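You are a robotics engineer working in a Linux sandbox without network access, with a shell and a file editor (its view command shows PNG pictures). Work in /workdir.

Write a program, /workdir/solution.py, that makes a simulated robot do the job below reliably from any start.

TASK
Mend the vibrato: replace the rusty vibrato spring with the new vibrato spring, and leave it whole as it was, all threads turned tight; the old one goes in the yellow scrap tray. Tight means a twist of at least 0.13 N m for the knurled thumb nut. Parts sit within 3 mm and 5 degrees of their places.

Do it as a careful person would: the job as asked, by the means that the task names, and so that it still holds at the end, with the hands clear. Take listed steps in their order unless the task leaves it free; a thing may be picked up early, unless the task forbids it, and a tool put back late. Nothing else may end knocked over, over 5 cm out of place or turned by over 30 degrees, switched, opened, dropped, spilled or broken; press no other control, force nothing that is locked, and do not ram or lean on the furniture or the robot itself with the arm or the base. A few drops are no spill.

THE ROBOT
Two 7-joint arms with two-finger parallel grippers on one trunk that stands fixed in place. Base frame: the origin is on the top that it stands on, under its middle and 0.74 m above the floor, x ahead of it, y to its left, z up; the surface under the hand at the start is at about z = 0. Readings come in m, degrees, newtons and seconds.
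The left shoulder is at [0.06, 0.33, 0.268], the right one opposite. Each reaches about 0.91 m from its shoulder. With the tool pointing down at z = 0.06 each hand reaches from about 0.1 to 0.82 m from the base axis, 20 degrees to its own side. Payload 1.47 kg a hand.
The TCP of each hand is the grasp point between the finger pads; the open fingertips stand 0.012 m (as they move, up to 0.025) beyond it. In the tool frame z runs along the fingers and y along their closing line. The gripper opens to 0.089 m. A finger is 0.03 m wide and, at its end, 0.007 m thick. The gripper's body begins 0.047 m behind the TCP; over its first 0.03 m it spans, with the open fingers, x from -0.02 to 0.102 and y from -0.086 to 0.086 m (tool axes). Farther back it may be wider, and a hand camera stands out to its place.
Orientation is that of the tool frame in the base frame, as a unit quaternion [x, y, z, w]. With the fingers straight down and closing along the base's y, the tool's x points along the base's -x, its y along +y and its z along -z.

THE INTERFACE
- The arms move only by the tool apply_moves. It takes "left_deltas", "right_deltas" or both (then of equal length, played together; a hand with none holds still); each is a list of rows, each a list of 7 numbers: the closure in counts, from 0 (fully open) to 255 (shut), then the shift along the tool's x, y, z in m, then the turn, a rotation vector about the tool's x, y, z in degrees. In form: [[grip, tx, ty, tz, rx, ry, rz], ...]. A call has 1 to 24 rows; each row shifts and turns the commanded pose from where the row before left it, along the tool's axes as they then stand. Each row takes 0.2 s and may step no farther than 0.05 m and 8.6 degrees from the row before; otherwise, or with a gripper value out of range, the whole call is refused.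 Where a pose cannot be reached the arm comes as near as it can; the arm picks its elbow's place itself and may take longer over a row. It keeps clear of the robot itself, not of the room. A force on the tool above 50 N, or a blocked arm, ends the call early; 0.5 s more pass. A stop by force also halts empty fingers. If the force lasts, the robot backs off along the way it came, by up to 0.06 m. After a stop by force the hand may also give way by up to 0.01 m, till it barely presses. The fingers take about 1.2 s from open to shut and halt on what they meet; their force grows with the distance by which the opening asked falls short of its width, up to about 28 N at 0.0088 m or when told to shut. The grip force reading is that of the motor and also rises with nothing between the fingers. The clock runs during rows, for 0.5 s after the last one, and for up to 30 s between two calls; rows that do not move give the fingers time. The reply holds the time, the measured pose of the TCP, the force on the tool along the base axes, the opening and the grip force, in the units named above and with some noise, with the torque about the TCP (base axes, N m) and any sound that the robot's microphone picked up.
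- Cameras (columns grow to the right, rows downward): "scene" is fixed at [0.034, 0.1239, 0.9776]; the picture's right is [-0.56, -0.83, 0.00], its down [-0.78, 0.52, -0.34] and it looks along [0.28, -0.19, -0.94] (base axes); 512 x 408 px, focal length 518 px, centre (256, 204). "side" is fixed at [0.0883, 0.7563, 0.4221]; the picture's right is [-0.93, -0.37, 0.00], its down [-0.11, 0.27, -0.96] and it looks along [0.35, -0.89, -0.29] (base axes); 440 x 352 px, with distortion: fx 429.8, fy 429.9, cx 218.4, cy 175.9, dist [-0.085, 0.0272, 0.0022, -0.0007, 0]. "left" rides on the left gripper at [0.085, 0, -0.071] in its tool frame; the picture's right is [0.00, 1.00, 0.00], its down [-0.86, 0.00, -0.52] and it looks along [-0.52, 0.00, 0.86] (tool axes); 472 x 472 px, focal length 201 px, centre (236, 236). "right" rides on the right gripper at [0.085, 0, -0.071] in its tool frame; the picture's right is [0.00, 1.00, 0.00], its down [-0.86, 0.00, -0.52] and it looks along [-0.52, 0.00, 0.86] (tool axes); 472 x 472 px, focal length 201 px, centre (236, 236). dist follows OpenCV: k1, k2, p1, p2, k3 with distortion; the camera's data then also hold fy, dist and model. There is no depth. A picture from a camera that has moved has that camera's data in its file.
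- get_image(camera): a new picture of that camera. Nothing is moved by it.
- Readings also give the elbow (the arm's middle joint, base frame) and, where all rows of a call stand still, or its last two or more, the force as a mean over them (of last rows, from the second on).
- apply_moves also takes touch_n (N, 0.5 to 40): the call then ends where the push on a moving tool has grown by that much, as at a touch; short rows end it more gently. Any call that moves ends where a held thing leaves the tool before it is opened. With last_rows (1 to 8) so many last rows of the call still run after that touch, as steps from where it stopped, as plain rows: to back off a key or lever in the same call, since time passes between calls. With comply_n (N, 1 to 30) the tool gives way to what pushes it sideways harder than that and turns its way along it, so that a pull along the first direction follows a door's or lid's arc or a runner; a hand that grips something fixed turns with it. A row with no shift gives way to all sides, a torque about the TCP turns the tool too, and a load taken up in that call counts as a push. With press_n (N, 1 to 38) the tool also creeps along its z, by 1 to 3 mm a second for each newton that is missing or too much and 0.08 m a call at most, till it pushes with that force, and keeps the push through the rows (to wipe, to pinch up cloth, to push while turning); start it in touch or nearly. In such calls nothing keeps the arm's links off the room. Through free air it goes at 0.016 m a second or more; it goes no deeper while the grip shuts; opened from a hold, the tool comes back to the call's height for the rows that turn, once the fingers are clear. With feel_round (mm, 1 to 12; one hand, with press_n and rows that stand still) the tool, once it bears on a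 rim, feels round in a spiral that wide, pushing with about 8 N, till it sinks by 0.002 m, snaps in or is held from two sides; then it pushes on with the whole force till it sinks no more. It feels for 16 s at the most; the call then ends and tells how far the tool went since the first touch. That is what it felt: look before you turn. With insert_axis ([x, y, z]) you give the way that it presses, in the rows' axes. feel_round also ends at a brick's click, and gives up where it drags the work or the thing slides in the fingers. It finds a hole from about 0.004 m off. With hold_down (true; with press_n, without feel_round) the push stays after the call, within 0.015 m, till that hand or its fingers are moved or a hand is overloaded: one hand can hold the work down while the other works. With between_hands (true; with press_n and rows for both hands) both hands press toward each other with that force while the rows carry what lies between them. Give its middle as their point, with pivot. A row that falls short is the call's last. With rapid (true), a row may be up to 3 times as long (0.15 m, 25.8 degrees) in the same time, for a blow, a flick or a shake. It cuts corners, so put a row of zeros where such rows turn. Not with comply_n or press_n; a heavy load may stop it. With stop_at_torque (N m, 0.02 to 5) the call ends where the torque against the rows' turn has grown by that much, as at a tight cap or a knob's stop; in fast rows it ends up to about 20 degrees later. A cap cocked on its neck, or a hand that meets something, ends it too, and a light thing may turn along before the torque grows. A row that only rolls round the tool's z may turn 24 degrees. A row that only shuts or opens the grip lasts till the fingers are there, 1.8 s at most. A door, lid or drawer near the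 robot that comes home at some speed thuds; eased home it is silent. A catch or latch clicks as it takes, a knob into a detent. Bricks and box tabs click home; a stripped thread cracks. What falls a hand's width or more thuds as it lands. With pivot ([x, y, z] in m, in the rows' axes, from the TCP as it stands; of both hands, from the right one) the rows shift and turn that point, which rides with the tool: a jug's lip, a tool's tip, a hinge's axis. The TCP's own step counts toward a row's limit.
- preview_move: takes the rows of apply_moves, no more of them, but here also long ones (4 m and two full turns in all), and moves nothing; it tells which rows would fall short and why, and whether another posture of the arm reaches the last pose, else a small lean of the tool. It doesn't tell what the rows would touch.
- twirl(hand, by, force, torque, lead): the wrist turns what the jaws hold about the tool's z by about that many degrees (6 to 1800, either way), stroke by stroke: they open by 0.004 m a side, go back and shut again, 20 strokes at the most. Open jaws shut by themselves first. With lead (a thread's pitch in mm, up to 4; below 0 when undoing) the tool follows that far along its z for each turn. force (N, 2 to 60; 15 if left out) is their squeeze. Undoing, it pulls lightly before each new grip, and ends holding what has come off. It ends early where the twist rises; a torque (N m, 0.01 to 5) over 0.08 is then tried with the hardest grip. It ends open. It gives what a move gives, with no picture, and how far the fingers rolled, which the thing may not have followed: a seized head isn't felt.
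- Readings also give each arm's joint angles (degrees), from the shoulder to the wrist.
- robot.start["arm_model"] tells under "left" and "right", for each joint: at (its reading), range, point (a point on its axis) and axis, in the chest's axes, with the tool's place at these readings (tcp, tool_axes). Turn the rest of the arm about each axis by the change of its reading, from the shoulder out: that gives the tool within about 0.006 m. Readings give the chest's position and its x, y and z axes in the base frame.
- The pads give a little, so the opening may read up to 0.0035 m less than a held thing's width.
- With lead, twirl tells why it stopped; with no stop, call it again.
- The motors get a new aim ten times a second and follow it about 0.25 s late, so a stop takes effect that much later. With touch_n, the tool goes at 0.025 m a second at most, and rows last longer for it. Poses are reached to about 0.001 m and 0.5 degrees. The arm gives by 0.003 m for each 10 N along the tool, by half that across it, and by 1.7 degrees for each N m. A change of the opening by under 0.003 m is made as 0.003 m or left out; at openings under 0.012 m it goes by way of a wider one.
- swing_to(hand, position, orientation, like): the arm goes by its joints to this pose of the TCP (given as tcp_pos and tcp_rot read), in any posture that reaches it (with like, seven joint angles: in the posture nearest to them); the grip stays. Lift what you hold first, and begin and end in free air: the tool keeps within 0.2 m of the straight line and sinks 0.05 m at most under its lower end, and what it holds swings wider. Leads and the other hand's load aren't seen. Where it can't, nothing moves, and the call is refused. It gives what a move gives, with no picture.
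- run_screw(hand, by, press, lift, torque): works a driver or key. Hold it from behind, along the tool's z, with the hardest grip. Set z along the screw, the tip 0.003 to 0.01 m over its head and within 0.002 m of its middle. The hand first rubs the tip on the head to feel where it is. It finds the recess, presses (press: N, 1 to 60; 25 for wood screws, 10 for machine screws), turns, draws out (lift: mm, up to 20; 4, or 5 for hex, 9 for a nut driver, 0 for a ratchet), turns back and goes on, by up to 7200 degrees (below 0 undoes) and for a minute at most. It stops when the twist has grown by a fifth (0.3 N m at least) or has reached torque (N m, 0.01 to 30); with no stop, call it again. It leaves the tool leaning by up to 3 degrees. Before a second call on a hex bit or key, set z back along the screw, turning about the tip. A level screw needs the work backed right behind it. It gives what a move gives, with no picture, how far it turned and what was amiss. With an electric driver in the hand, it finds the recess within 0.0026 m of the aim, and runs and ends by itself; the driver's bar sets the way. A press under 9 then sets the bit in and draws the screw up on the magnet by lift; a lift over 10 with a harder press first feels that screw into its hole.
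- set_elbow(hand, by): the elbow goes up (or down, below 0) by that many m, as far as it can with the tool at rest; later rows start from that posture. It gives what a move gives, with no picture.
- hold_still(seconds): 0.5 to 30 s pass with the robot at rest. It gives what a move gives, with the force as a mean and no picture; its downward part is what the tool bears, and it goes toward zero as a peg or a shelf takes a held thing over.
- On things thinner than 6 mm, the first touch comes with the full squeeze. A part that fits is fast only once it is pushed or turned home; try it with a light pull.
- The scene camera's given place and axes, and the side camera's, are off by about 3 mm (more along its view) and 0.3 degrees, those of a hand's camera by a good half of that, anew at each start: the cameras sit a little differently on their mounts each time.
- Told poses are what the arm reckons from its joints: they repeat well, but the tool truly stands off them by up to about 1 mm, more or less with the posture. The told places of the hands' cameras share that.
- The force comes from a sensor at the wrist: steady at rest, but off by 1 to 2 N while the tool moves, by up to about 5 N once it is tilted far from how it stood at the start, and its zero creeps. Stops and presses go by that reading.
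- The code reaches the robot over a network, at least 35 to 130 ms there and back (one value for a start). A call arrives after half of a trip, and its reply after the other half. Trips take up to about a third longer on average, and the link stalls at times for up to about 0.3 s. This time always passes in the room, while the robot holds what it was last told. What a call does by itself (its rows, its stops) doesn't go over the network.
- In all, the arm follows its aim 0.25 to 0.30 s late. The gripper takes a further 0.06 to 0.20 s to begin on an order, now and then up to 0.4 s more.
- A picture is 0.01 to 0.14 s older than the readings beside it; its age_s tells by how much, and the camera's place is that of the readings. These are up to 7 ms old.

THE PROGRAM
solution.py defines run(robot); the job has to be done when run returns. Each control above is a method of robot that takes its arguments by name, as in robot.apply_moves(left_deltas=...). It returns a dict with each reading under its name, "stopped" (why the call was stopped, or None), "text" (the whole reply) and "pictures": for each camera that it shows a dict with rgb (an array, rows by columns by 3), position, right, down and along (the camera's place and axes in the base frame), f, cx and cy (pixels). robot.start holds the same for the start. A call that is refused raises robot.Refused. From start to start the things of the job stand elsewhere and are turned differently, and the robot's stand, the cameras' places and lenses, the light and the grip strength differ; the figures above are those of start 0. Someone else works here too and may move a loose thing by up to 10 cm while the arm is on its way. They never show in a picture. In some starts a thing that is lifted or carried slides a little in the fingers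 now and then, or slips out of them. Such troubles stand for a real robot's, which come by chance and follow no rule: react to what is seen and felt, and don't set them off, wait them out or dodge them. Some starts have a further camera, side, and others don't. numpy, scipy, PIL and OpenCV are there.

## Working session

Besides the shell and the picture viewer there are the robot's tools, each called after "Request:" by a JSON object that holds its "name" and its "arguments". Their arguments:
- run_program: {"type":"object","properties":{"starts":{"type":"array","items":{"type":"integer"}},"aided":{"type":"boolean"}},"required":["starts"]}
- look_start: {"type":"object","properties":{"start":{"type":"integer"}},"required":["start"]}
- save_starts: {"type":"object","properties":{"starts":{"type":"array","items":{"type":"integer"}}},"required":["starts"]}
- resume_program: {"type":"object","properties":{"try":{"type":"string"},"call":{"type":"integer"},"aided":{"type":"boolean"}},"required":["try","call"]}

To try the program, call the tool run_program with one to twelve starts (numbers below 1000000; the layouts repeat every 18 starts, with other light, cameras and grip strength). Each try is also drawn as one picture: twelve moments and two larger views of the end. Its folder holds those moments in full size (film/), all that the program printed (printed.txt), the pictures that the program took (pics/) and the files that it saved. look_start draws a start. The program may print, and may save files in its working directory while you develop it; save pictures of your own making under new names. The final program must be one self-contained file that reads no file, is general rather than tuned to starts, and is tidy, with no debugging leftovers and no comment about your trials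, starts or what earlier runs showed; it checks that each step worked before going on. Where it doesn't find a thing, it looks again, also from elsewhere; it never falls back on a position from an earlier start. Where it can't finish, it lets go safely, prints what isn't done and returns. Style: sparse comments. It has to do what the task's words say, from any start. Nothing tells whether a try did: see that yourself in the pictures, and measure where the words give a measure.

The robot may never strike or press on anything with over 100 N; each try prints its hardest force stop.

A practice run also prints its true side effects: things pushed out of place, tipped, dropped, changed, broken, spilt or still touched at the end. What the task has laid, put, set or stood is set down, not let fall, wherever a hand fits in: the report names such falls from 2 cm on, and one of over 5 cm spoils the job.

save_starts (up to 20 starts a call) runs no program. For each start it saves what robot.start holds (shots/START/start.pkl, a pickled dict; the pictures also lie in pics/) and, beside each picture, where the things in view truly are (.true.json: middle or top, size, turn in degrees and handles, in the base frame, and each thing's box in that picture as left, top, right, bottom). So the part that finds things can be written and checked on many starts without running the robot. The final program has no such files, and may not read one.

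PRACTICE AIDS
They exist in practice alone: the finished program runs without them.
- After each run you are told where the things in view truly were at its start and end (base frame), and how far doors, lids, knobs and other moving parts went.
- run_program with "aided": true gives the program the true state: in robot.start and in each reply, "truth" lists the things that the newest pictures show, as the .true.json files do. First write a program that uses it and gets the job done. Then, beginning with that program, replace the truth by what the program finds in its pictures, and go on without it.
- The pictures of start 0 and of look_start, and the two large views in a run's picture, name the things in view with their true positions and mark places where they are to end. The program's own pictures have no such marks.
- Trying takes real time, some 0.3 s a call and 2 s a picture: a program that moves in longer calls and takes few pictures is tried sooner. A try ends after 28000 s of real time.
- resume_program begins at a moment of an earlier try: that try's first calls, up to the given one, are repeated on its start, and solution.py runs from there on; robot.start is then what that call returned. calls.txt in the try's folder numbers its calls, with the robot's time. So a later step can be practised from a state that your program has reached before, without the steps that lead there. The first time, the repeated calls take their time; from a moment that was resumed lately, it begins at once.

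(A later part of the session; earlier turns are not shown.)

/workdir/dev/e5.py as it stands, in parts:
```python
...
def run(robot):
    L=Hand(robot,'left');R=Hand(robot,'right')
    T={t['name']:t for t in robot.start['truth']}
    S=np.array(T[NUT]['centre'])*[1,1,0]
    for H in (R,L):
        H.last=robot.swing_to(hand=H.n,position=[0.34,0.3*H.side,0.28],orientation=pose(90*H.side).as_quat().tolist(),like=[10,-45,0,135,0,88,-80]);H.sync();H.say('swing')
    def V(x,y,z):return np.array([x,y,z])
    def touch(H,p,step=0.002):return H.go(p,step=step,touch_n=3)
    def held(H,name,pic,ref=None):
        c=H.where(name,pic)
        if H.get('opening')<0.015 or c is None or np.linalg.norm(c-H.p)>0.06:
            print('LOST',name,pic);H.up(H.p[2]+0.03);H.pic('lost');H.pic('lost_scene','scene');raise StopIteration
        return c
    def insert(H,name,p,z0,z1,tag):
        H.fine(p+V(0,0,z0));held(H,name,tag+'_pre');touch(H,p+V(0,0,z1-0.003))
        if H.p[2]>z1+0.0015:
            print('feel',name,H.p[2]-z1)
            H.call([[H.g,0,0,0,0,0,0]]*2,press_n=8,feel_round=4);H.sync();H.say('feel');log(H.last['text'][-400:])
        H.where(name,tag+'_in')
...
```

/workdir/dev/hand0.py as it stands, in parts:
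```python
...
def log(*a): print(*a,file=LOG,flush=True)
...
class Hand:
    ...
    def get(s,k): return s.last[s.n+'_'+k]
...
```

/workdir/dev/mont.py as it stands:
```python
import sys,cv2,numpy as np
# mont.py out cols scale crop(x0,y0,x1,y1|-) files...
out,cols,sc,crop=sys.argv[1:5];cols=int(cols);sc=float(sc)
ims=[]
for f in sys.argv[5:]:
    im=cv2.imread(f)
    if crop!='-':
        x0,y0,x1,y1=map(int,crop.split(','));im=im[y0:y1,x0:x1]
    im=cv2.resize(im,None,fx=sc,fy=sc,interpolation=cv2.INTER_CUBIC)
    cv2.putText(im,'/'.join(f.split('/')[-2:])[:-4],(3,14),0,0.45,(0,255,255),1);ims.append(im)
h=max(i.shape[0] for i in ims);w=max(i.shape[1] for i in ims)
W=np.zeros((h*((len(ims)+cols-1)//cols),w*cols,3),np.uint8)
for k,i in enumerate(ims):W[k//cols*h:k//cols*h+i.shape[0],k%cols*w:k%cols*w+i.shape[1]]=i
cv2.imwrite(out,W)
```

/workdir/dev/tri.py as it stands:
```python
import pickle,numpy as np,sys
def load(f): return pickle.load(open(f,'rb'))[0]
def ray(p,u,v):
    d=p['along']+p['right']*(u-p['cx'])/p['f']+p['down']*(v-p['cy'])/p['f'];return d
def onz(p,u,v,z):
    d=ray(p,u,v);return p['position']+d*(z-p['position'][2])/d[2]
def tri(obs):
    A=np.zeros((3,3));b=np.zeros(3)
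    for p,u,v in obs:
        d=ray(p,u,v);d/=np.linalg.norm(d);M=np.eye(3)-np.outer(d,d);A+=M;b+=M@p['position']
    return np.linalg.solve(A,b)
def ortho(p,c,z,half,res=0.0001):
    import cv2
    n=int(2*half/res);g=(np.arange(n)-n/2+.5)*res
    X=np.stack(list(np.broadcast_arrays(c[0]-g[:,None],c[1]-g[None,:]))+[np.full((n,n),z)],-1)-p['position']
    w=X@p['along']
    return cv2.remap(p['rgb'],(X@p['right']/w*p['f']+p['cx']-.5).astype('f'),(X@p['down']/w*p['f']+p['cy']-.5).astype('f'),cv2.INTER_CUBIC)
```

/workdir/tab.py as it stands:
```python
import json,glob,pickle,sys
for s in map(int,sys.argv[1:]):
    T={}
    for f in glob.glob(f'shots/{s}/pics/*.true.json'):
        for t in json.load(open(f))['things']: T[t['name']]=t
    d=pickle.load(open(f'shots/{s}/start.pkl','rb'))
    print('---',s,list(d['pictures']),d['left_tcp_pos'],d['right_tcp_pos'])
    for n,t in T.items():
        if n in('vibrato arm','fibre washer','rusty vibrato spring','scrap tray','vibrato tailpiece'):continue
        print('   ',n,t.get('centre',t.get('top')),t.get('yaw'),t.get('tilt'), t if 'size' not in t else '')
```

View /workdir/v.png

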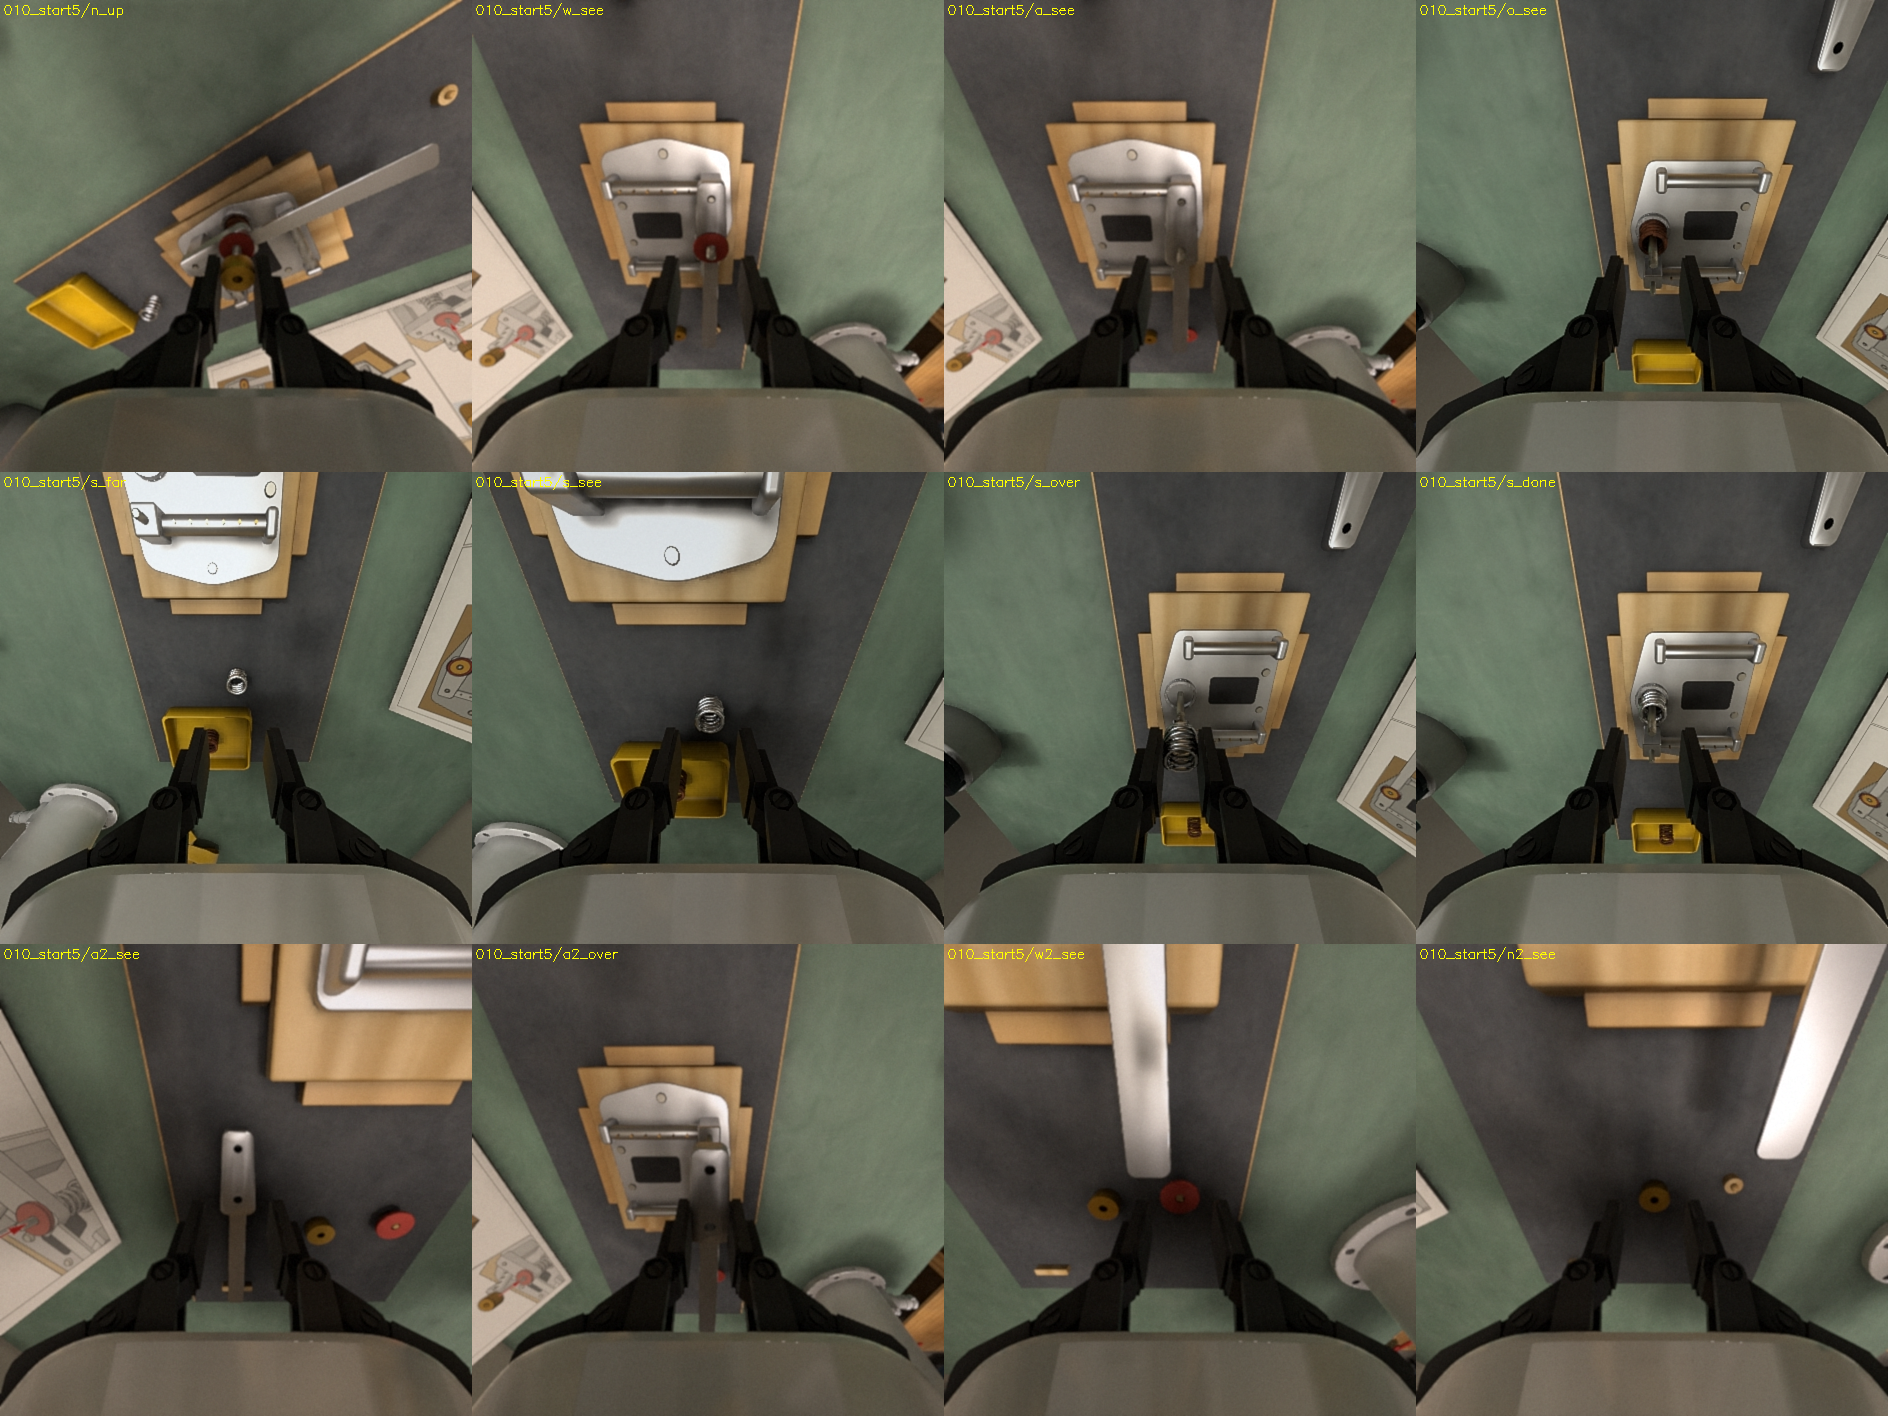

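```bash
cd /workdir; cat > dev/crops.py <<'E'
import sys,pickle,glob,cv2,numpy as np
# crops.py out name half scale cols files...
out,name,half,size,cols=sys.argv[1:6];half=float(half);size=int(size);cols=int(cols)
ims=[]
for f in sys.argv[6:]:
    p,T,r=pickle.load(open(f,'rb'))
    t=[t for t in T or [] if name in t['name']]
    if not t: continue
    X=np.array(t[0]['centre'])-p['position'];w=X@p['along']
    u,v=X@p['right']/w*p['f']+p['cx'],X@p['down']/w*p['f']+p['cy'];h=half/w*p['f']
    M=np.array([[2*h/size,0,u-h-.5],[0,2*h/size,v-h-.5]])
    im=cv2.warpAffine(p['rgb'][:,:,::-1],M,(size,size),flags=cv2.INTER_CUBIC|cv2.WARP_INVERSE_MAP)
    im=(255*(im/255.)**0.7).astype(np.uint8)
    cv2.putText(im,f.split('start')[-1][:-4],(2,11),0,0.4,(0,255,255),1);ims.append(im)
W=np.zeros((size*((len(ims)+cols-1)//cols),size*cols,3),np.uint8)
for k,i in enumerate(ims):W[k//cols*size:k//cols*size+size,k%cols*size:k%cols*size+size]=i
cv2.imwrite(out,W)
E
python dev/crops.py v.png nut 0.028 160 12 runs/009_start*/{c1,mid}.pkl runs/010_start*/{n_up,n_park,n2_far,n2_over,lost}.pkl
```

```text
(no output)
```

View /workdir/v.png

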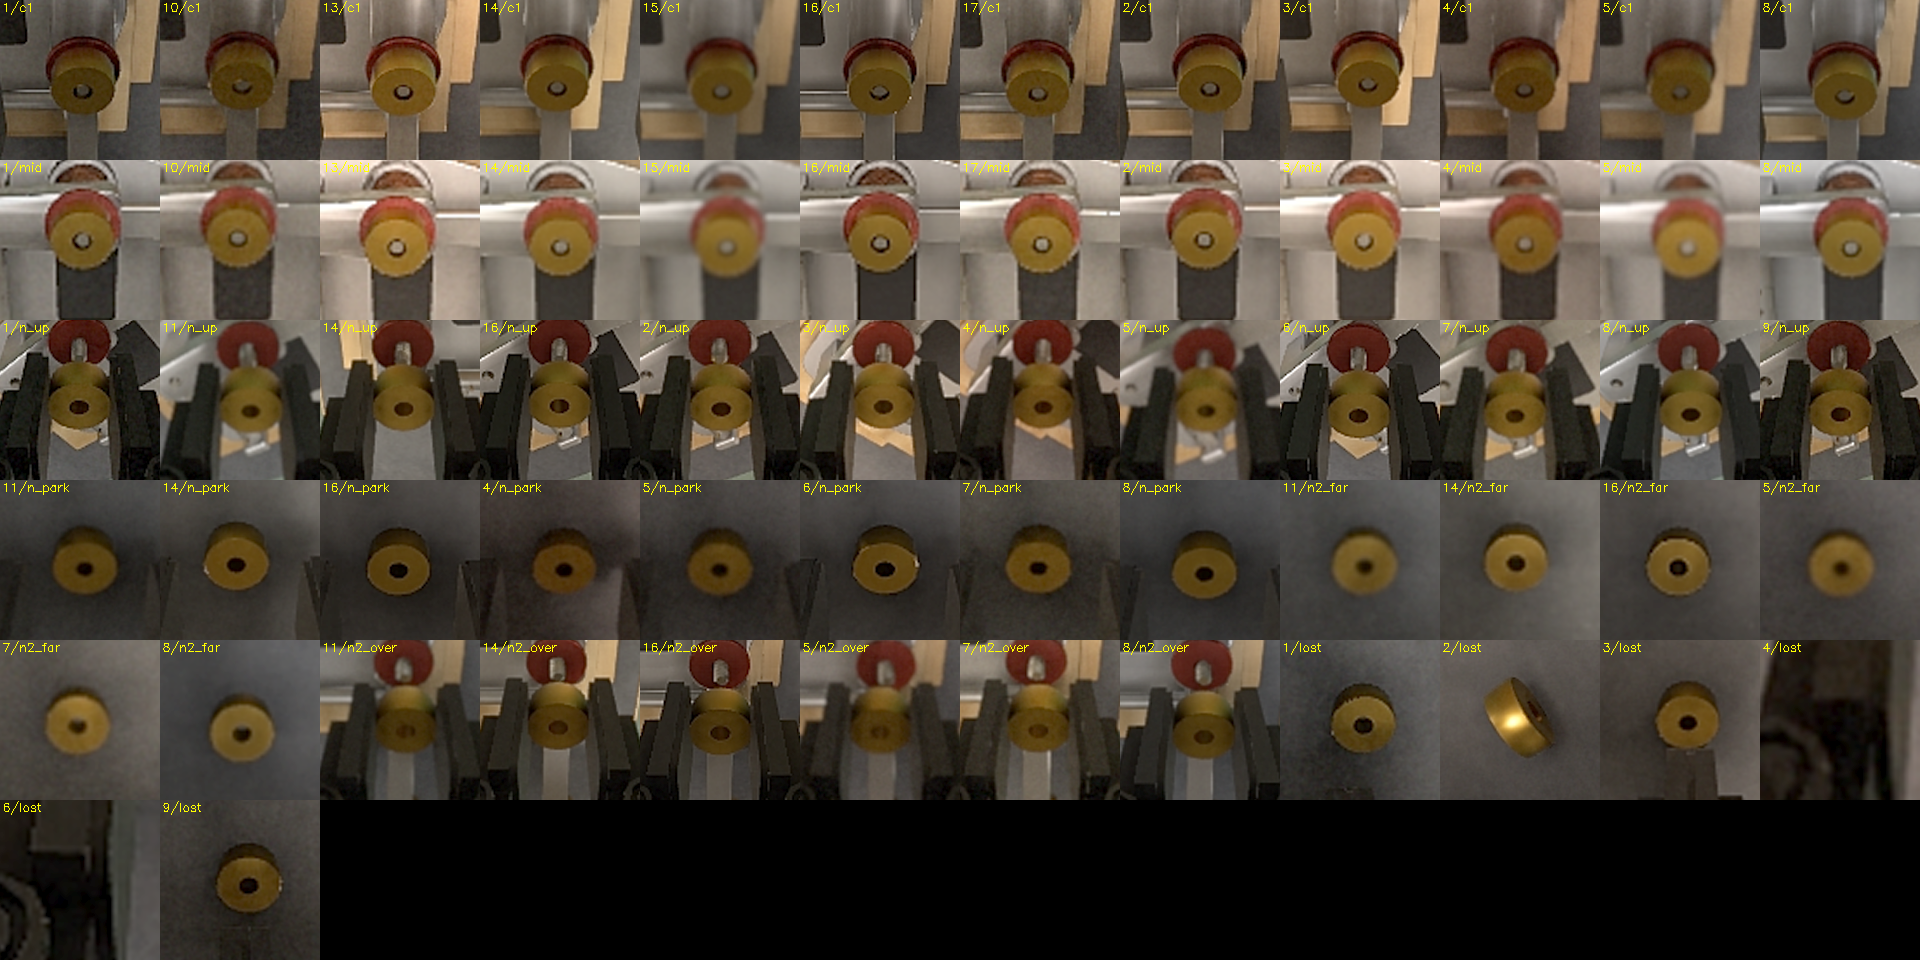

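```bash
cd /workdir; python dev/crops.py a.png washer 0.028 160 12 runs/010_start*/{w_see,w2_far}.pkl; python dev/crops.py b.png rusty 0.028 160 12 runs/010_start*/{o_see,o_park,s_far}.pkl;  python dev/crops.py c.png "new vib" 0.028 160 12 runs/009_start*/{s0,s1,s2}.pkl runs/010_start*/{s_over,s_done}.pkl; python -c "
import cv2,numpy as np
cv2.imwrite('v.png',np.vstack([cv2.imread(f) for f in ('a.png','b.png','c.png')]))"
```

```text
(no output)
```

View /workdir/v.png

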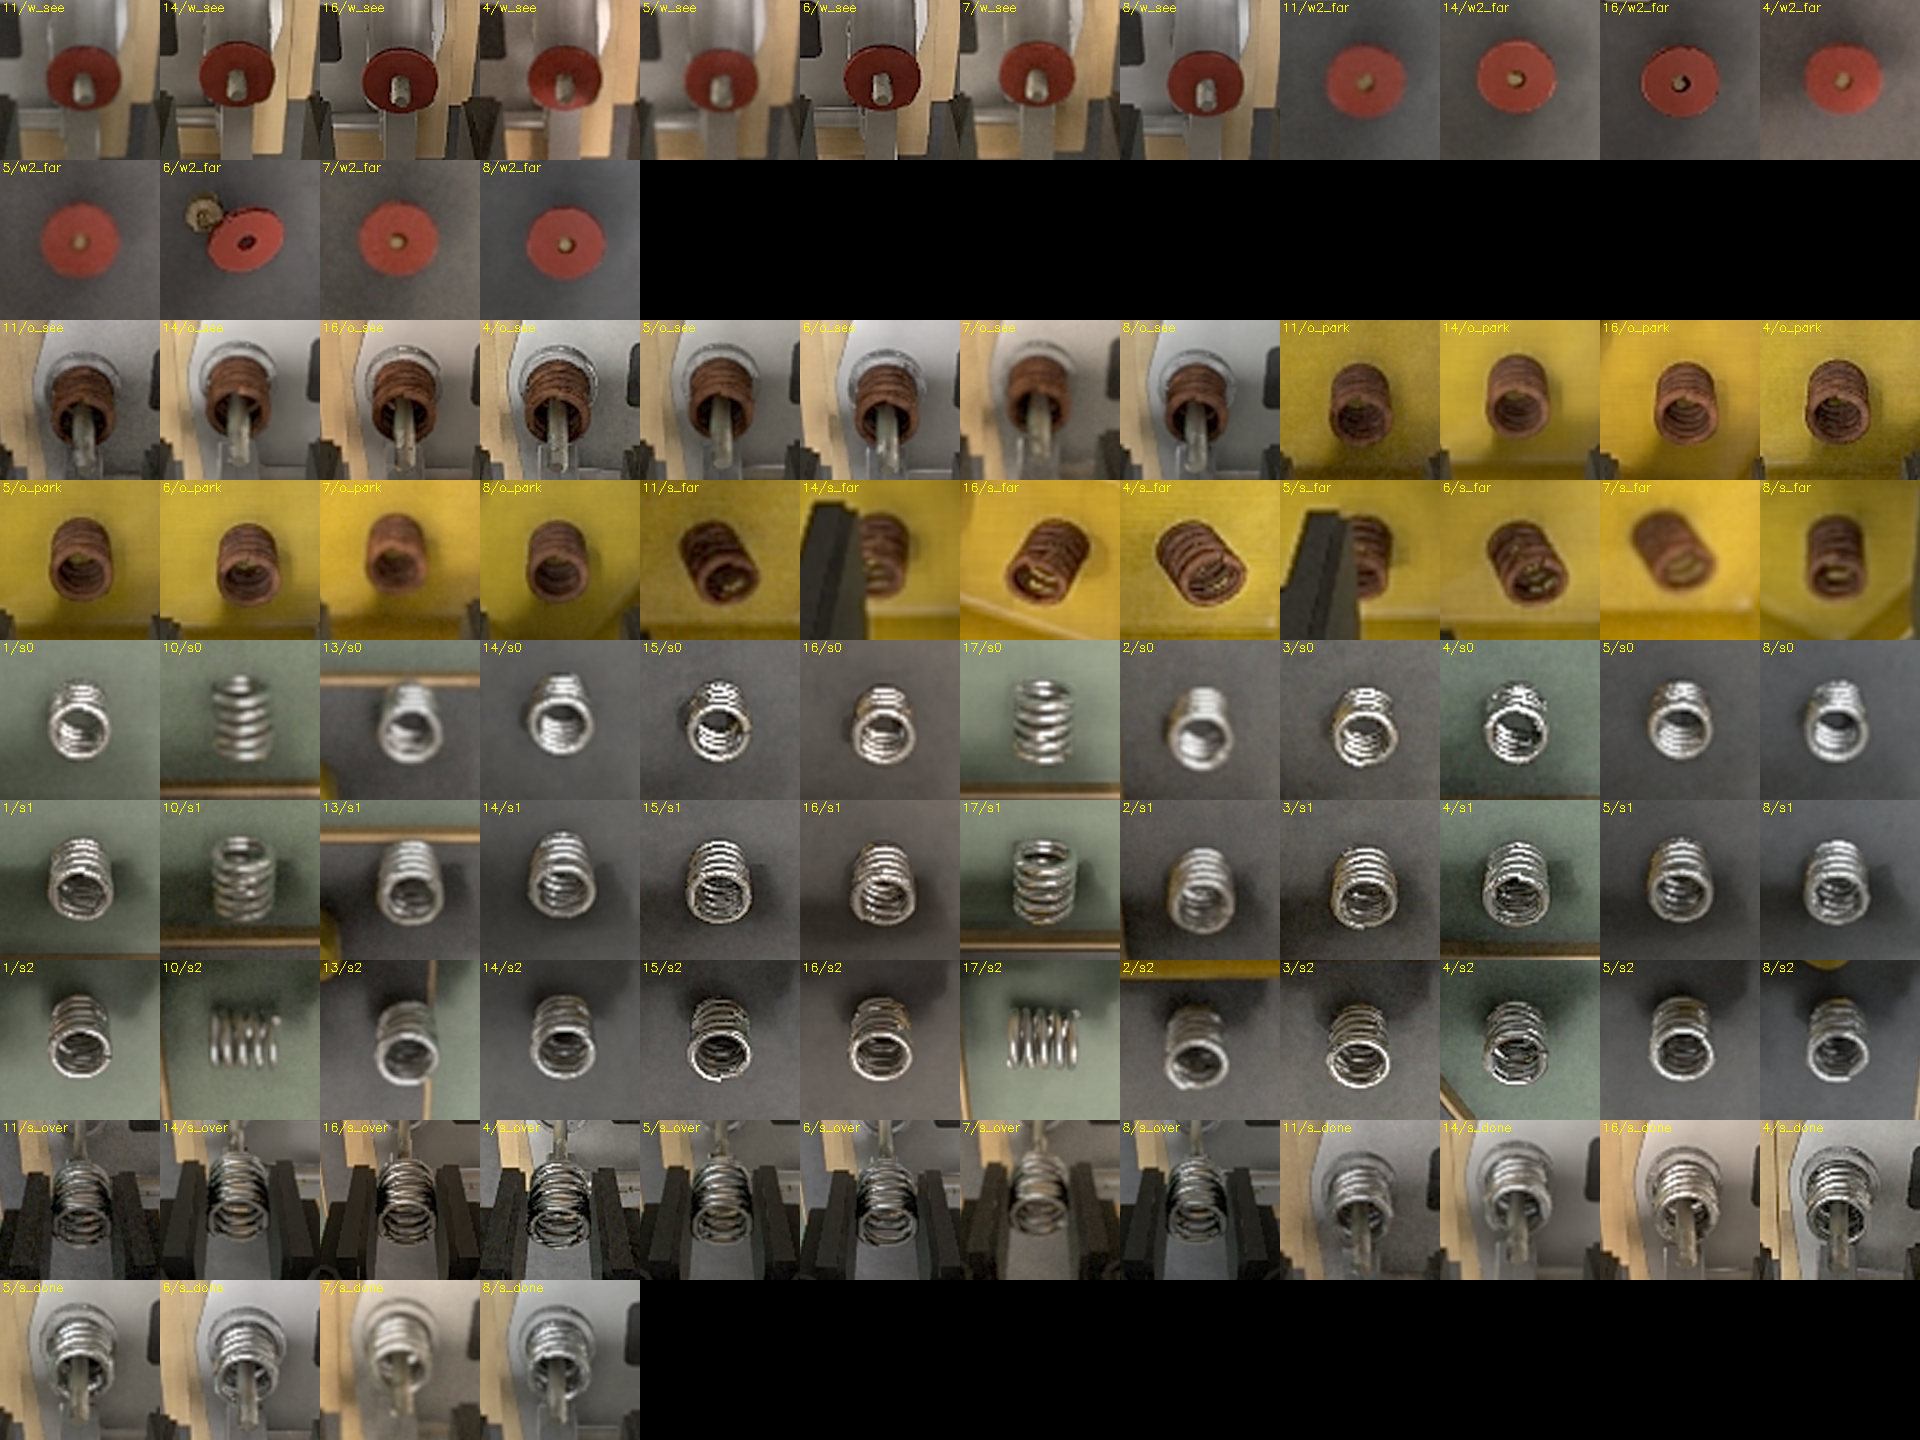

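```bash
cd /workdir; python -c "import matplotlib; print(matplotlib.__version__)"; python -c "import torch" ; python -c "import sklearn"; cat > dev/col.py <<'E'
import pickle,glob,cv2,numpy as np
def proj(p,X):
    X=X-p['position'];w=X@p['along'];return np.stack([X@p['right']/w*p['f']+p['cx'],X@p['down']/w*p['f']+p['cy']],-1)
a=np.linspace(0,6.28,24,endpoint=False);C=np.stack([np.cos(a),np.sin(a),0*a],1)
D={}
def add(k,p,X):
    uv=proj(p,X)-.5;im=cv2.GaussianBlur(p['rgb'].astype('f'),(0,0),0.7)
    ok=(uv>2).all(1)&(uv[:,0]<469)&(uv[:,1]<385)
    if ok.sum()<5:return
    v=im[uv[ok,1].round().astype(int),uv[ok,0].round().astype(int)]
    D.setdefault(k,[]).append(np.median(v,0))
def T(t,n): 
    t=[x for x in t or [] if n in x['name']];return np.array(t[0]['centre']) if t else None
for f in glob.glob('runs/009*/*.pkl')+glob.glob('runs/010*/*.pkl'):
    p,t,r=pickle.load(open(f,'rb'));n=f.split('/')[-1][:-4]
    if 'scene' in n:continue
    if n in('c0','c1','c2','c3','mid','over','n_park','n2_far','n2_see','n2_over') and T(t,'nut') is not None:add('nut',p,T(t,'nut')+C*.007+[0,0,.0055])
    if n in('w_see','w2_far','w2_see','w2_over','w2_done') and T(t,'washer') is not None:add('was',p,T(t,'washer')+C*.009+[0,0,.0015])
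    if n in('o_see','o_park','s_far') and T(t,'rusty') is not None:add('old',p,T(t,'rusty')+C*.009+[0,0,.011])
    if n in('s0','s1','s2') and T(t,'new vib') is not None:add('new',p,T(t,'new vib')+C*.009+[0,0,.011])
    if n in('o_park','s_far','rover','o_see') and T(t,'tray') is not None:add('tray',p,T(t,'tray')+C*.03)
    if n in('over','mid','c1','c3'):
        S=T(t,'nut')*[1,1,0]
        add('wood',p,S+[.05,.068,.032]+C*[.02,.005,0]);add('board',p,S+[.08,-.13,.012]+C*.01);add('mat',p,S+[-.09,-.03,0]+C*.01);add('plate',p,S+[.04,-.06,.036]+C*.005)
W=np.full((800,800,3),255,np.uint8)
cols=dict(nut=(0,160,200),was=(0,0,255),old=(30,60,120),new=(255,0,0),tray=(0,220,220),wood=(200,0,200),board=(0,0,0),mat=(0,160,0),plate=(150,150,150))
for i,(k,v) in enumerate(D.items()):
    v=np.array(v)+2;x=np.log(v[:,0]/v[:,1]);y=np.log(v[:,1]/v[:,2])
    print(k,len(v),'R/G',np.percentile(x,[1,10,50,90,99]).round(2),'G/B',np.percentile(y,[1,10,50,90,99]).round(2),'V',np.percentile(v.max(1),[1,50,99]).round())
    for xx,yy in zip(x,y):cv2.circle(W,(int(200+xx*300),int(700-yy*220)),2,cols[k],-1)
    cv2.putText(W,k,(700,20+20*i),0,.6,cols[k],2)
for g in np.arange(-.5,3,.5):cv2.line(W,(int(200+g*300),0),(int(200+g*300),800),(200,200,200));cv2.line(W,(0,int(700-g*220)),(800,int(700-g*220)),(200,200,200))
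cv2.imwrite('v.png',W)
E
python dev/col.py
```

```text
Traceback (most recent call last):
  File "<string>", line 1, in <module>
    import matplotlib; print(matplotlib.__version__)
    ^^^^^^^^^^^^^^^^^
ModuleNotFoundError: No module named 'matplotlib'
Traceback (most recent call last):
  File "<string>", line 1, in <module>
    import torch
ModuleNotFoundError: No module named 'torch'
Traceback (most recent call last):
  File "<string>", line 1, in <module>
    import sklearn
ModuleNotFoundError: No module named 'sklearn'
Traceback (most recent call last):
  File "/workdir/dev/col.py", line 21, in <module>
    if n in('o_park','s_far','rover','o_see') and T(t,'tray') is not None:add('tray',p,T(t,'tray')+C*.03)
                                                  ~^^^^^^^^^^
  File "/workdir/dev/col.py", line 13, in T
    t=[x for x in t or [] if n in x['name']];return np.array(t[0]['centre']) if t else None
                                                             ~~~~^^^^^^^^^^
KeyError: 'centre'
```

View /workdir/v.png

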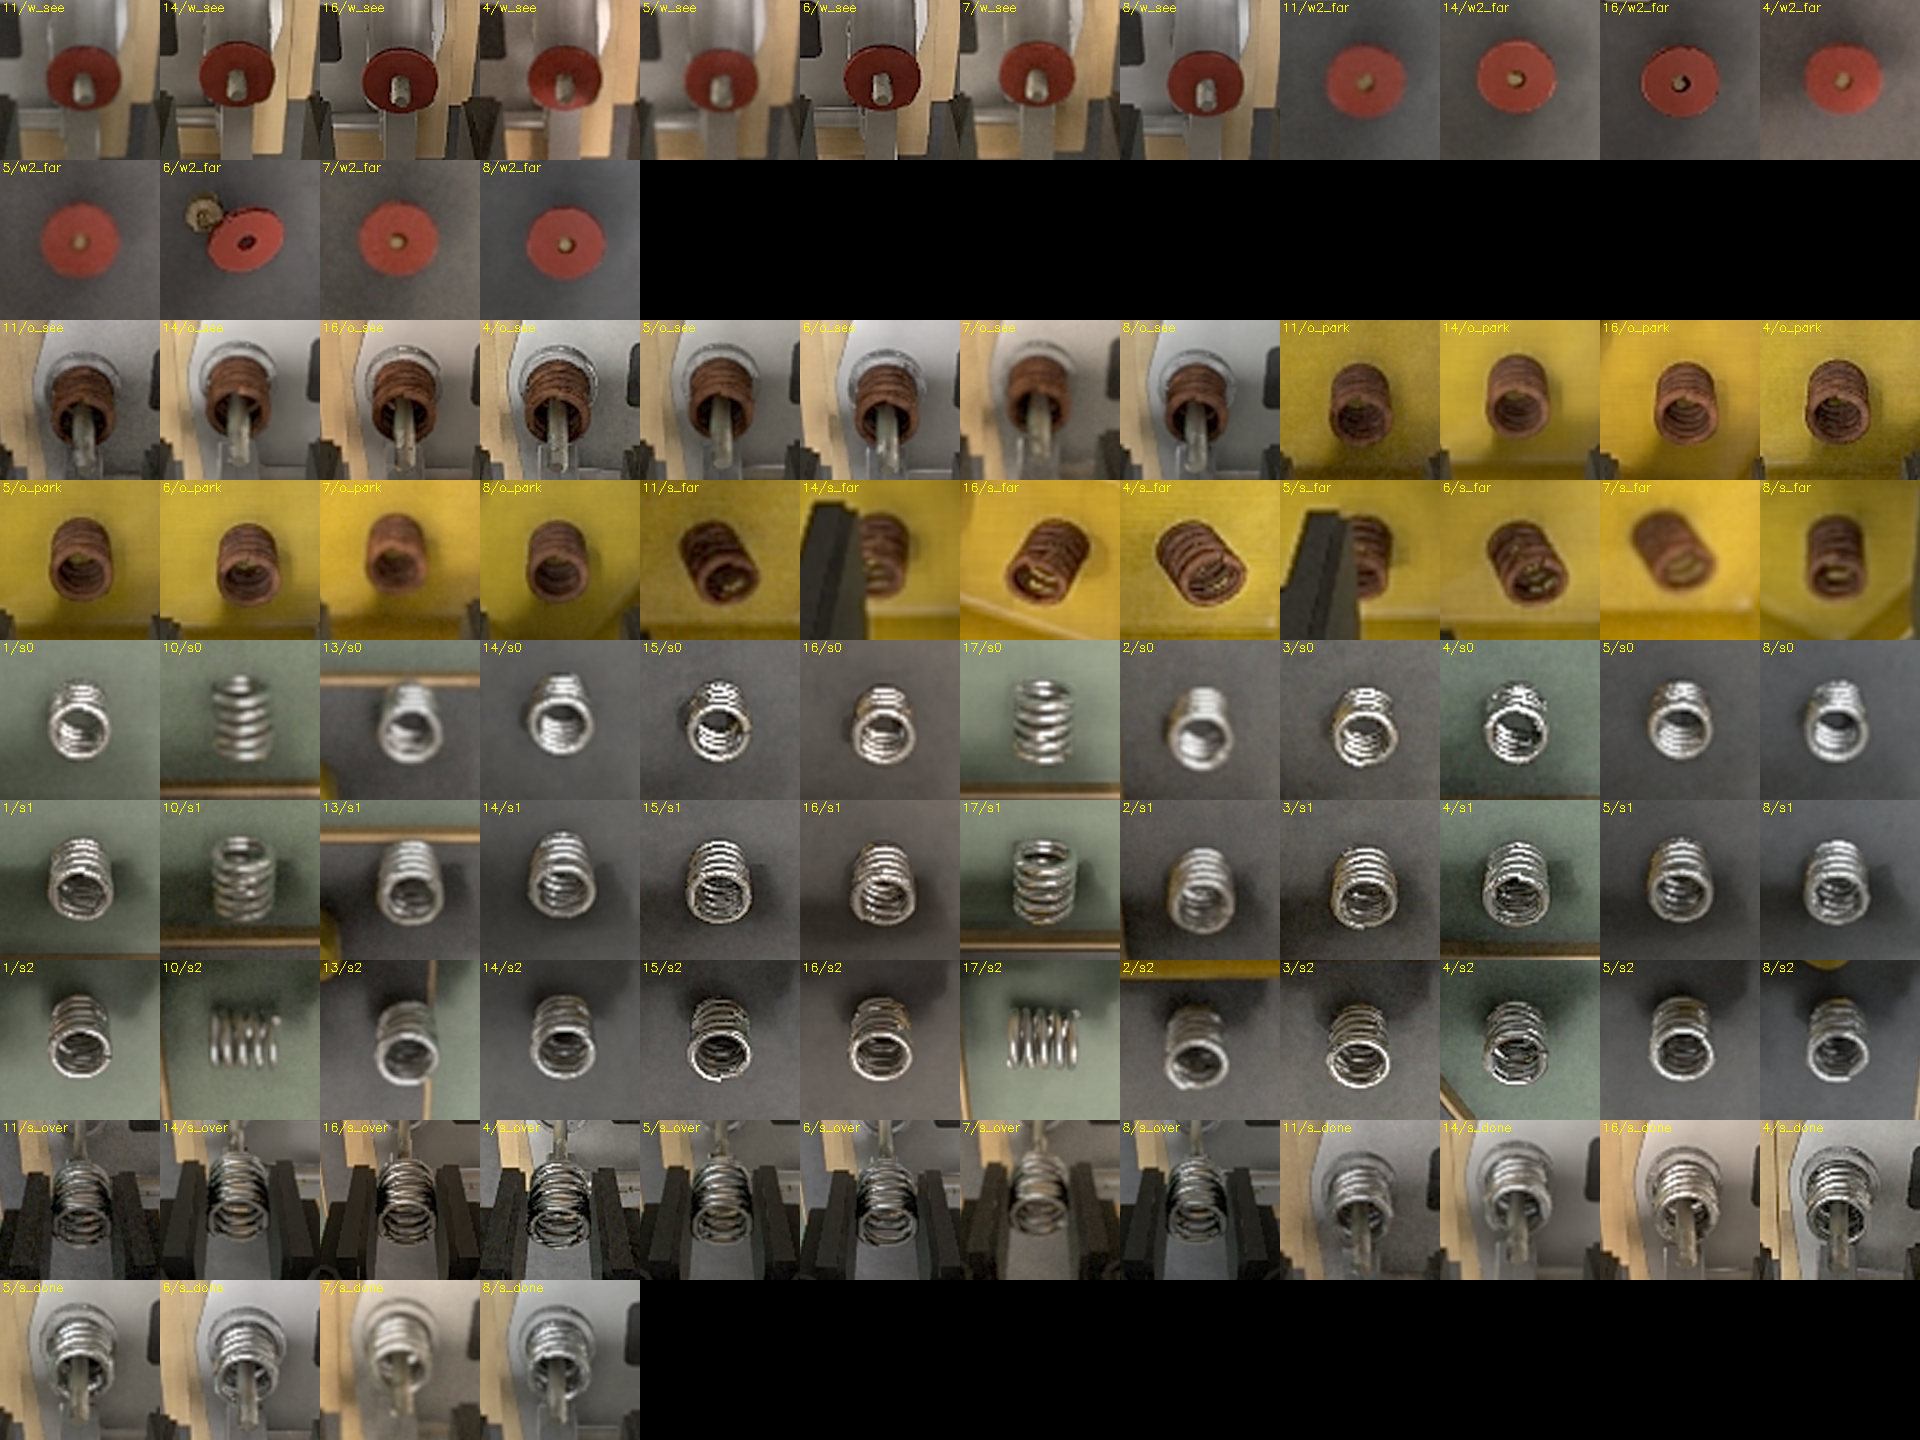

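```bash
cd /workdir; sed -i "s/if n in x\['name'\]\]/if n in x['name'] and 'centre' in x]/" dev/col.py; python dev/col.py; python - <<'E'
import pickle
p,T,r=pickle.load(open('/workdir/runs/009_start1/over.pkl','rb'))
for t in T: print({k:v for k,v in t.items() if k not in('box',)})
print(r['text'][:1500])
E
```

```text
nut 98 R/G [0.2  0.32 0.39 0.46 0.55] G/B [0.72 1.02 1.41 1.7  1.77] V [ 42.  77. 254.]
wood 48 R/G [0.05 0.11 0.27 0.31 0.35] G/B [0.19 0.23 0.44 0.49 0.51] V [ 24. 127. 199.]
board 48 R/G [-0.01  0.02  0.08  0.13  0.18] G/B [-0.    0.04  0.09  0.24  0.31] V [ 18.  66. 102.]
mat 48 R/G [-0.14 -0.11 -0.06 -0.01  0.01] G/B [0.12 0.17 0.21 0.23 0.24] V [ 83. 128. 168.]
plate 48 R/G [0.02 0.05 0.1  0.17 0.2 ] G/B [0.02 0.06 0.12 0.2  0.28] V [ 58. 142. 236.]
tray 36 R/G [0.21 0.24 0.26 0.31 0.34] G/B [0.96 1.13 1.44 1.76 1.93] V [104. 165. 209.]
new 36 R/G [-0.03  0.    0.05  0.12  0.14] G/B [0.02 0.06 0.13 0.21 0.26] V [ 42.  87. 135.]
was 38 R/G [0.15 1.03 1.18 1.35 1.46] G/B [0.11 0.25 0.4  0.49 0.55] V [ 22.  63. 124.]
old 24 R/G [0.3  0.38 0.49 0.57 0.59] G/B [0.35 0.41 0.62 0.99 1.36] V [ 41.  62. 146.]
{'name': 'new vibrato spring', 'centre': [0.126, -0.115, 0.013], 'size': [0.022, 0.022, 0.025], 'yaw': -8.0, 'tilt': 0, 'foot_top_z': [0.0, 0.025]}
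{'name': 'vibrato arm', 'centre': [0.232, 0.073, 0.066], 'size': [0.184, 0.022, 0.01], 'yaw': -90.0, 'tilt': 0, 'foot_top_z': [0.061, 0.071]}
{'name': 'fibre washer', 'centre': [0.232, 0.03, 0.072], 'size': [0.027, 0.026, 0.003], 'yaw': -90.0, 'tilt': 0, 'foot_top_z': [0.071, 0.074]}
{'name': 'knurled thumb nut', 'centre': [0.232, 0.03, 0.079], 'size': [0.022, 0.021, 0.011], 'yaw': -90.0, 'tilt': 0, 'foot_top_z': [0.074, 0.085]}
{'name': 'rusty vibrato spring', 'centre': [0.232, 0.03, 0.048], 'size': [0.022, 0.022, 0.025], 'yaw': -90.0, 'tilt': 0, 'foot_top_z': [0.036, 0.061]}
{'name': 'scrap tray', 'top': [0.253, -0.205, 0.016], 'size': [0.079, 0.094], 'yaw': -90.0}
{'name': 'vibrato tailpiece', 'centre': [0.268, 0.03, 0.048], 'size': [0.16, 0.12, 0.072], 'yaw': -90.0, 'tilt': 0, 'foot_top_z': [0.012, 0.084]}
{'name': 'grey work board', 'centre': [0.283, 0.04, 0.012], 'size': [0.6, 0.22, 0.024], 'yaw': -90.0, 'tilt': 0, 'foot_top_z': [0.0, 0.024]}
{'name': 'yellow scrap tray', 'centre': [0.253, -0.205, 0.024], 'size': [0.085, 0.1, 0.024], 'yaw': -90.0, 'tilt': 0, 'foot_top_z': [0.012, 0.036]}
{'name': 'vibrato leaflet', 'centre': [0.568, 0.077, 0.133], 'size': [0.42, 0.193, 0.265], 'yaw': -89.0, 'tilt': 0, 'foot_top_z': [0.0, 0.265]}
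{'name': 'polishing cloth', 'centre': [0.146, -0.53, 0.018], 'corners': [[0.052, -0.546, 0.023], [0.205, -0.605, 0.027], [0.249, -0.519, 0.018], [0.171, -0.424, 0.001]], 'top_z': 0.062, 'own_corners': [[0.08, -0.466, 0.001], [0.052, -0.546, 0.023], [0.202, -0.526, 0.001], [0.171, -0.424, 0.001]], 'lies_open': 0.25}
taken
```

```bash
cd /workdir; cat > dev/o1.py <<'E'
import sys;sys.path.insert(0,'dev')
from tri import *
import cv2
ims=[]
for f,z in (('runs/009_start16/mid.pkl',0.032),('runs/010_start16/a2_over.pkl',0.032),('runs/010_start16/s_over.pkl',0.032)):
    p,T,r=pickle.load(open(f,'rb'));c=np.array([t['centre'] for t in T if 'tailpiece' in t['name']][0]);print(c,p['position'])
    im=ortho(p,c,z,0.105,0.00033)[:,:,::-1].copy();n=im.shape[0]
    im=(255*(im/255.)**0.7).astype(np.uint8)
    for k in range(-10,11):
        q=int(n/2+k*0.01/0.00033);cv2.line(im,(q,0),(q,8),(0,255,255));cv2.line(im,(0,q),(8,q),(0,255,255))
    a,b=0.08/0.00033,0.06/0.00033
    for sx in(-1,1):
        for sy in(-1,1):cv2.drawMarker(im,(int(n/2+sx*a),int(n/2+sy*b)),(0,0,255),cv2.MARKER_CROSS,10)
    ims.append(im)
cv2.imwrite('v.png',np.hstack(ims))
E
python dev/o1.py
```

```text
[0.318 0.08  0.048] [0.1968 0.0822 0.2493]
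[0.318 0.08  0.048] [ 0.2811 -0.0033  0.1951]
[0.318 0.08  0.048] [0.283  0.1643 0.2009]
```

View /workdir/v.png

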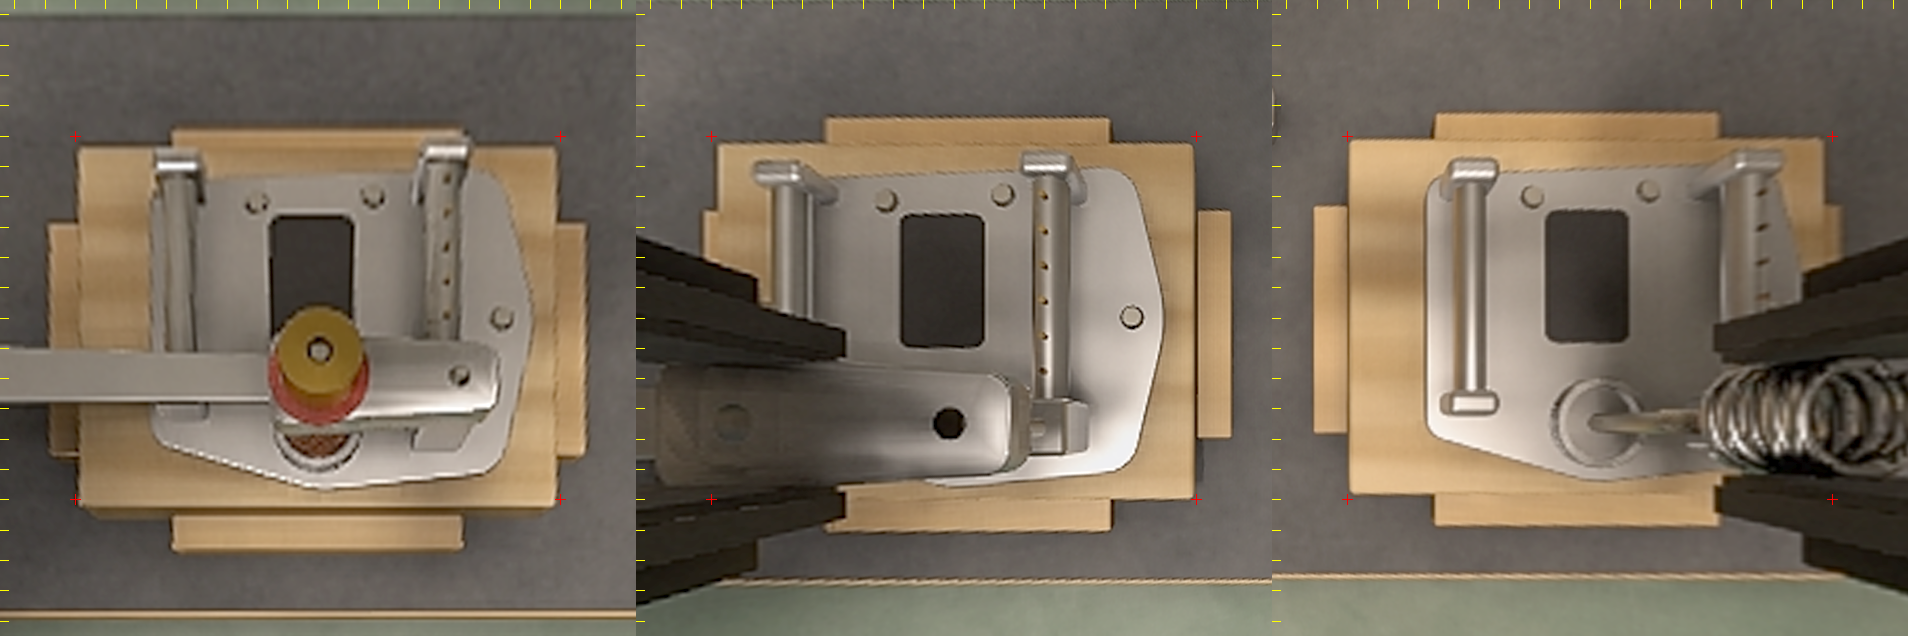

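```bash
cd /workdir; python dev/mont.py v.png 3 1.2 - shots/4/pics/000_scene.png runs/010_start4/scene1.png shots/4/pics/000_side.png runs/009_start4/over.png runs/009_start4/rover.png runs/009_start10/rover.png; python tab.py 0 1 2 3 4 5 6 7 8 9 10 11 12 13 14 15 16 17 2>/dev/null | cut -c1-200 | head -0; python - <<'E'
import json,glob
for s in range(18):
    T={}
    for f in glob.glob(f'/workdir/shots/{s}/pics/*.true.json'):
        d=json.load(open(f));d=d if isinstance(d,list) else d.get('things',d)
        for t in d:T[t['name']]=t
    g=lambda n:(T[n]['centre'],T[n].get('yaw'),T[n].get('tilt')) if n in T else None
    print(s,g('knurled thumb nut')[0][:2] if g('knurled thumb nut') else None,'new',g('new vibrato spring'),'tray',g('yellow scrap tray'),'leaf',g('vibrato leaflet'),[n for n in T if n not in('knurled thumb nut','new vibrato spring','yellow scrap tray','vibrato leaflet','scrap tray','vibrato arm','fibre washer','rusty vibrato spring','vibrato tailpiece','grey work board','polishing cloth')])
E
```

```text
0 [0.282, 0.03] new ([0.208, -0.142, 0.013], -145.0, 0) tray ([0.303, -0.205, 0.024], -90.0, 0) leaf ([0.608, 0.068, 0.133], -85.0, 0) []
1 [0.232, 0.03] new ([0.126, -0.115, 0.013], -8.0, 0) tray ([0.253, -0.205, 0.024], -90.0, 0) leaf ([0.568, 0.077, 0.133], -89.0, 0) []
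2 [0.282, 0.08] new ([0.296, -0.081, 0.025], -116.0, 0) tray ([0.303, -0.155, 0.024], -90.0, 0) leaf ([0.623, 0.118, 0.133], -91.0, 0) []
3 [0.232, -0.02] new ([0.236, -0.175, 0.025], 178.0, 0) tray ([0.253, -0.255, 0.024], -90.0, 0) leaf ([0.555, 0.027, 0.133], -90.0, 0) []
4 [0.182, 0.03] new ([0.086, -0.164, 0.013], -6.0, 0) tray ([0.203, -0.205, 0.024], -90.0, 0) leaf ([0.521, -0.041, 0.133], -91.0, 0) []
5 [0.282, 0.08] new ([0.336, -0.076, 0.025], 45.0, 0) tray ([0.303, -0.155, 0.024], -90.0, 0) leaf ([0.609, 0.093, 0.133], -86.0, 0) []
6 [0.282, 0.03] new ([0.21, -0.14, 0.013], 62.0, 0) tray ([0.303, -0.205, 0.024], -90.0, 0) leaf ([0.605, 0.07, 0.133], -94.0, 0) []
7 [0.282, 0.08] new ([0.178, -0.085, 0.013], -14.0, 0) tray ([0.303, -0.155, 0.024], -90.0, 0) leaf ([0.608, 0.081, 0.133], -85.0, 0) []
8 [0.282, 0.08] new ([0.259, -0.066, 0.025], -64.0, 0) tray ([0.264, -0.16, 0.024], -37.0, 0) leaf ([0.615, -0.026, 0.133], -88.0, 0) []
9 [0.282, 0.08] new ([0.202, -0.096, 0.013], 15.0, 0) tray ([0.315, -0.151, 0.024], -77.0, 0) leaf ([0.609, 0.009, 0.133], -95.0, 0) []
10 [0.282, 0.08] new ([0.193, -0.119, 0.011], 90.0, 90) tray ([0.303, -0.155, 0.024], -90.0, 0) leaf ([0.612, 0.127, 0.133], -91.0, 0) []
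11 [0.282, 0.08] new ([0.211, -0.093, 0.013], -34.0, 0) tray ([0.303, -0.155, 0.024], -90.0, 0) leaf ([0.602, 0.119, 0.133], -81.0, 0) []
12 [0.282, 0.08] new ([0.194, -0.117, 0.013], -28.0, 0) tray ([0.303, -0.155, 0.024], -90.0, 0) leaf ([0.616, 0.095, 0.133], -89.0, 0) []
13 [0.282, 0.08] new ([0.233, -0.084, 0.025], -43.0, 0) tray ([0.303, -0.155, 0.024], -90.0, 0) leaf ([0.603, -0.011, 0.133], -88.0, 0) []
14 [0.282, -0.02] new ([0.334, -0.171, 0.025], 41.0, 0) tray ([0.303, -0.255, 0.024], -90.0, 0) leaf ([0.615, 0.024, 0.133], -91.0, 0) []
15 [0.282, 0.08] new ([0.273, -0.065, 0.025], -90.0, 0) tray ([0.258, -0.163, 0.024], -116.0, 0) leaf ([0.625, 0.103, 0.133], -88.0, 0) []
16 [0.282, 0.08] new ([0.347, -0.078, 0.025], 136.0, 0) tray ([0.235, -0.153, 0.024], 153.0, 0) leaf ([0.619, 0.096, 0.133], -87.0, 0) []
17 [0.282, 0.08] new ([0.193, -0.139, 0.011], 88.0, 90) tray ([0.303, -0.155, 0.024], -90.0, 0) leaf ([0.606, 0.083, 0.133], -93.0, 0) []
```

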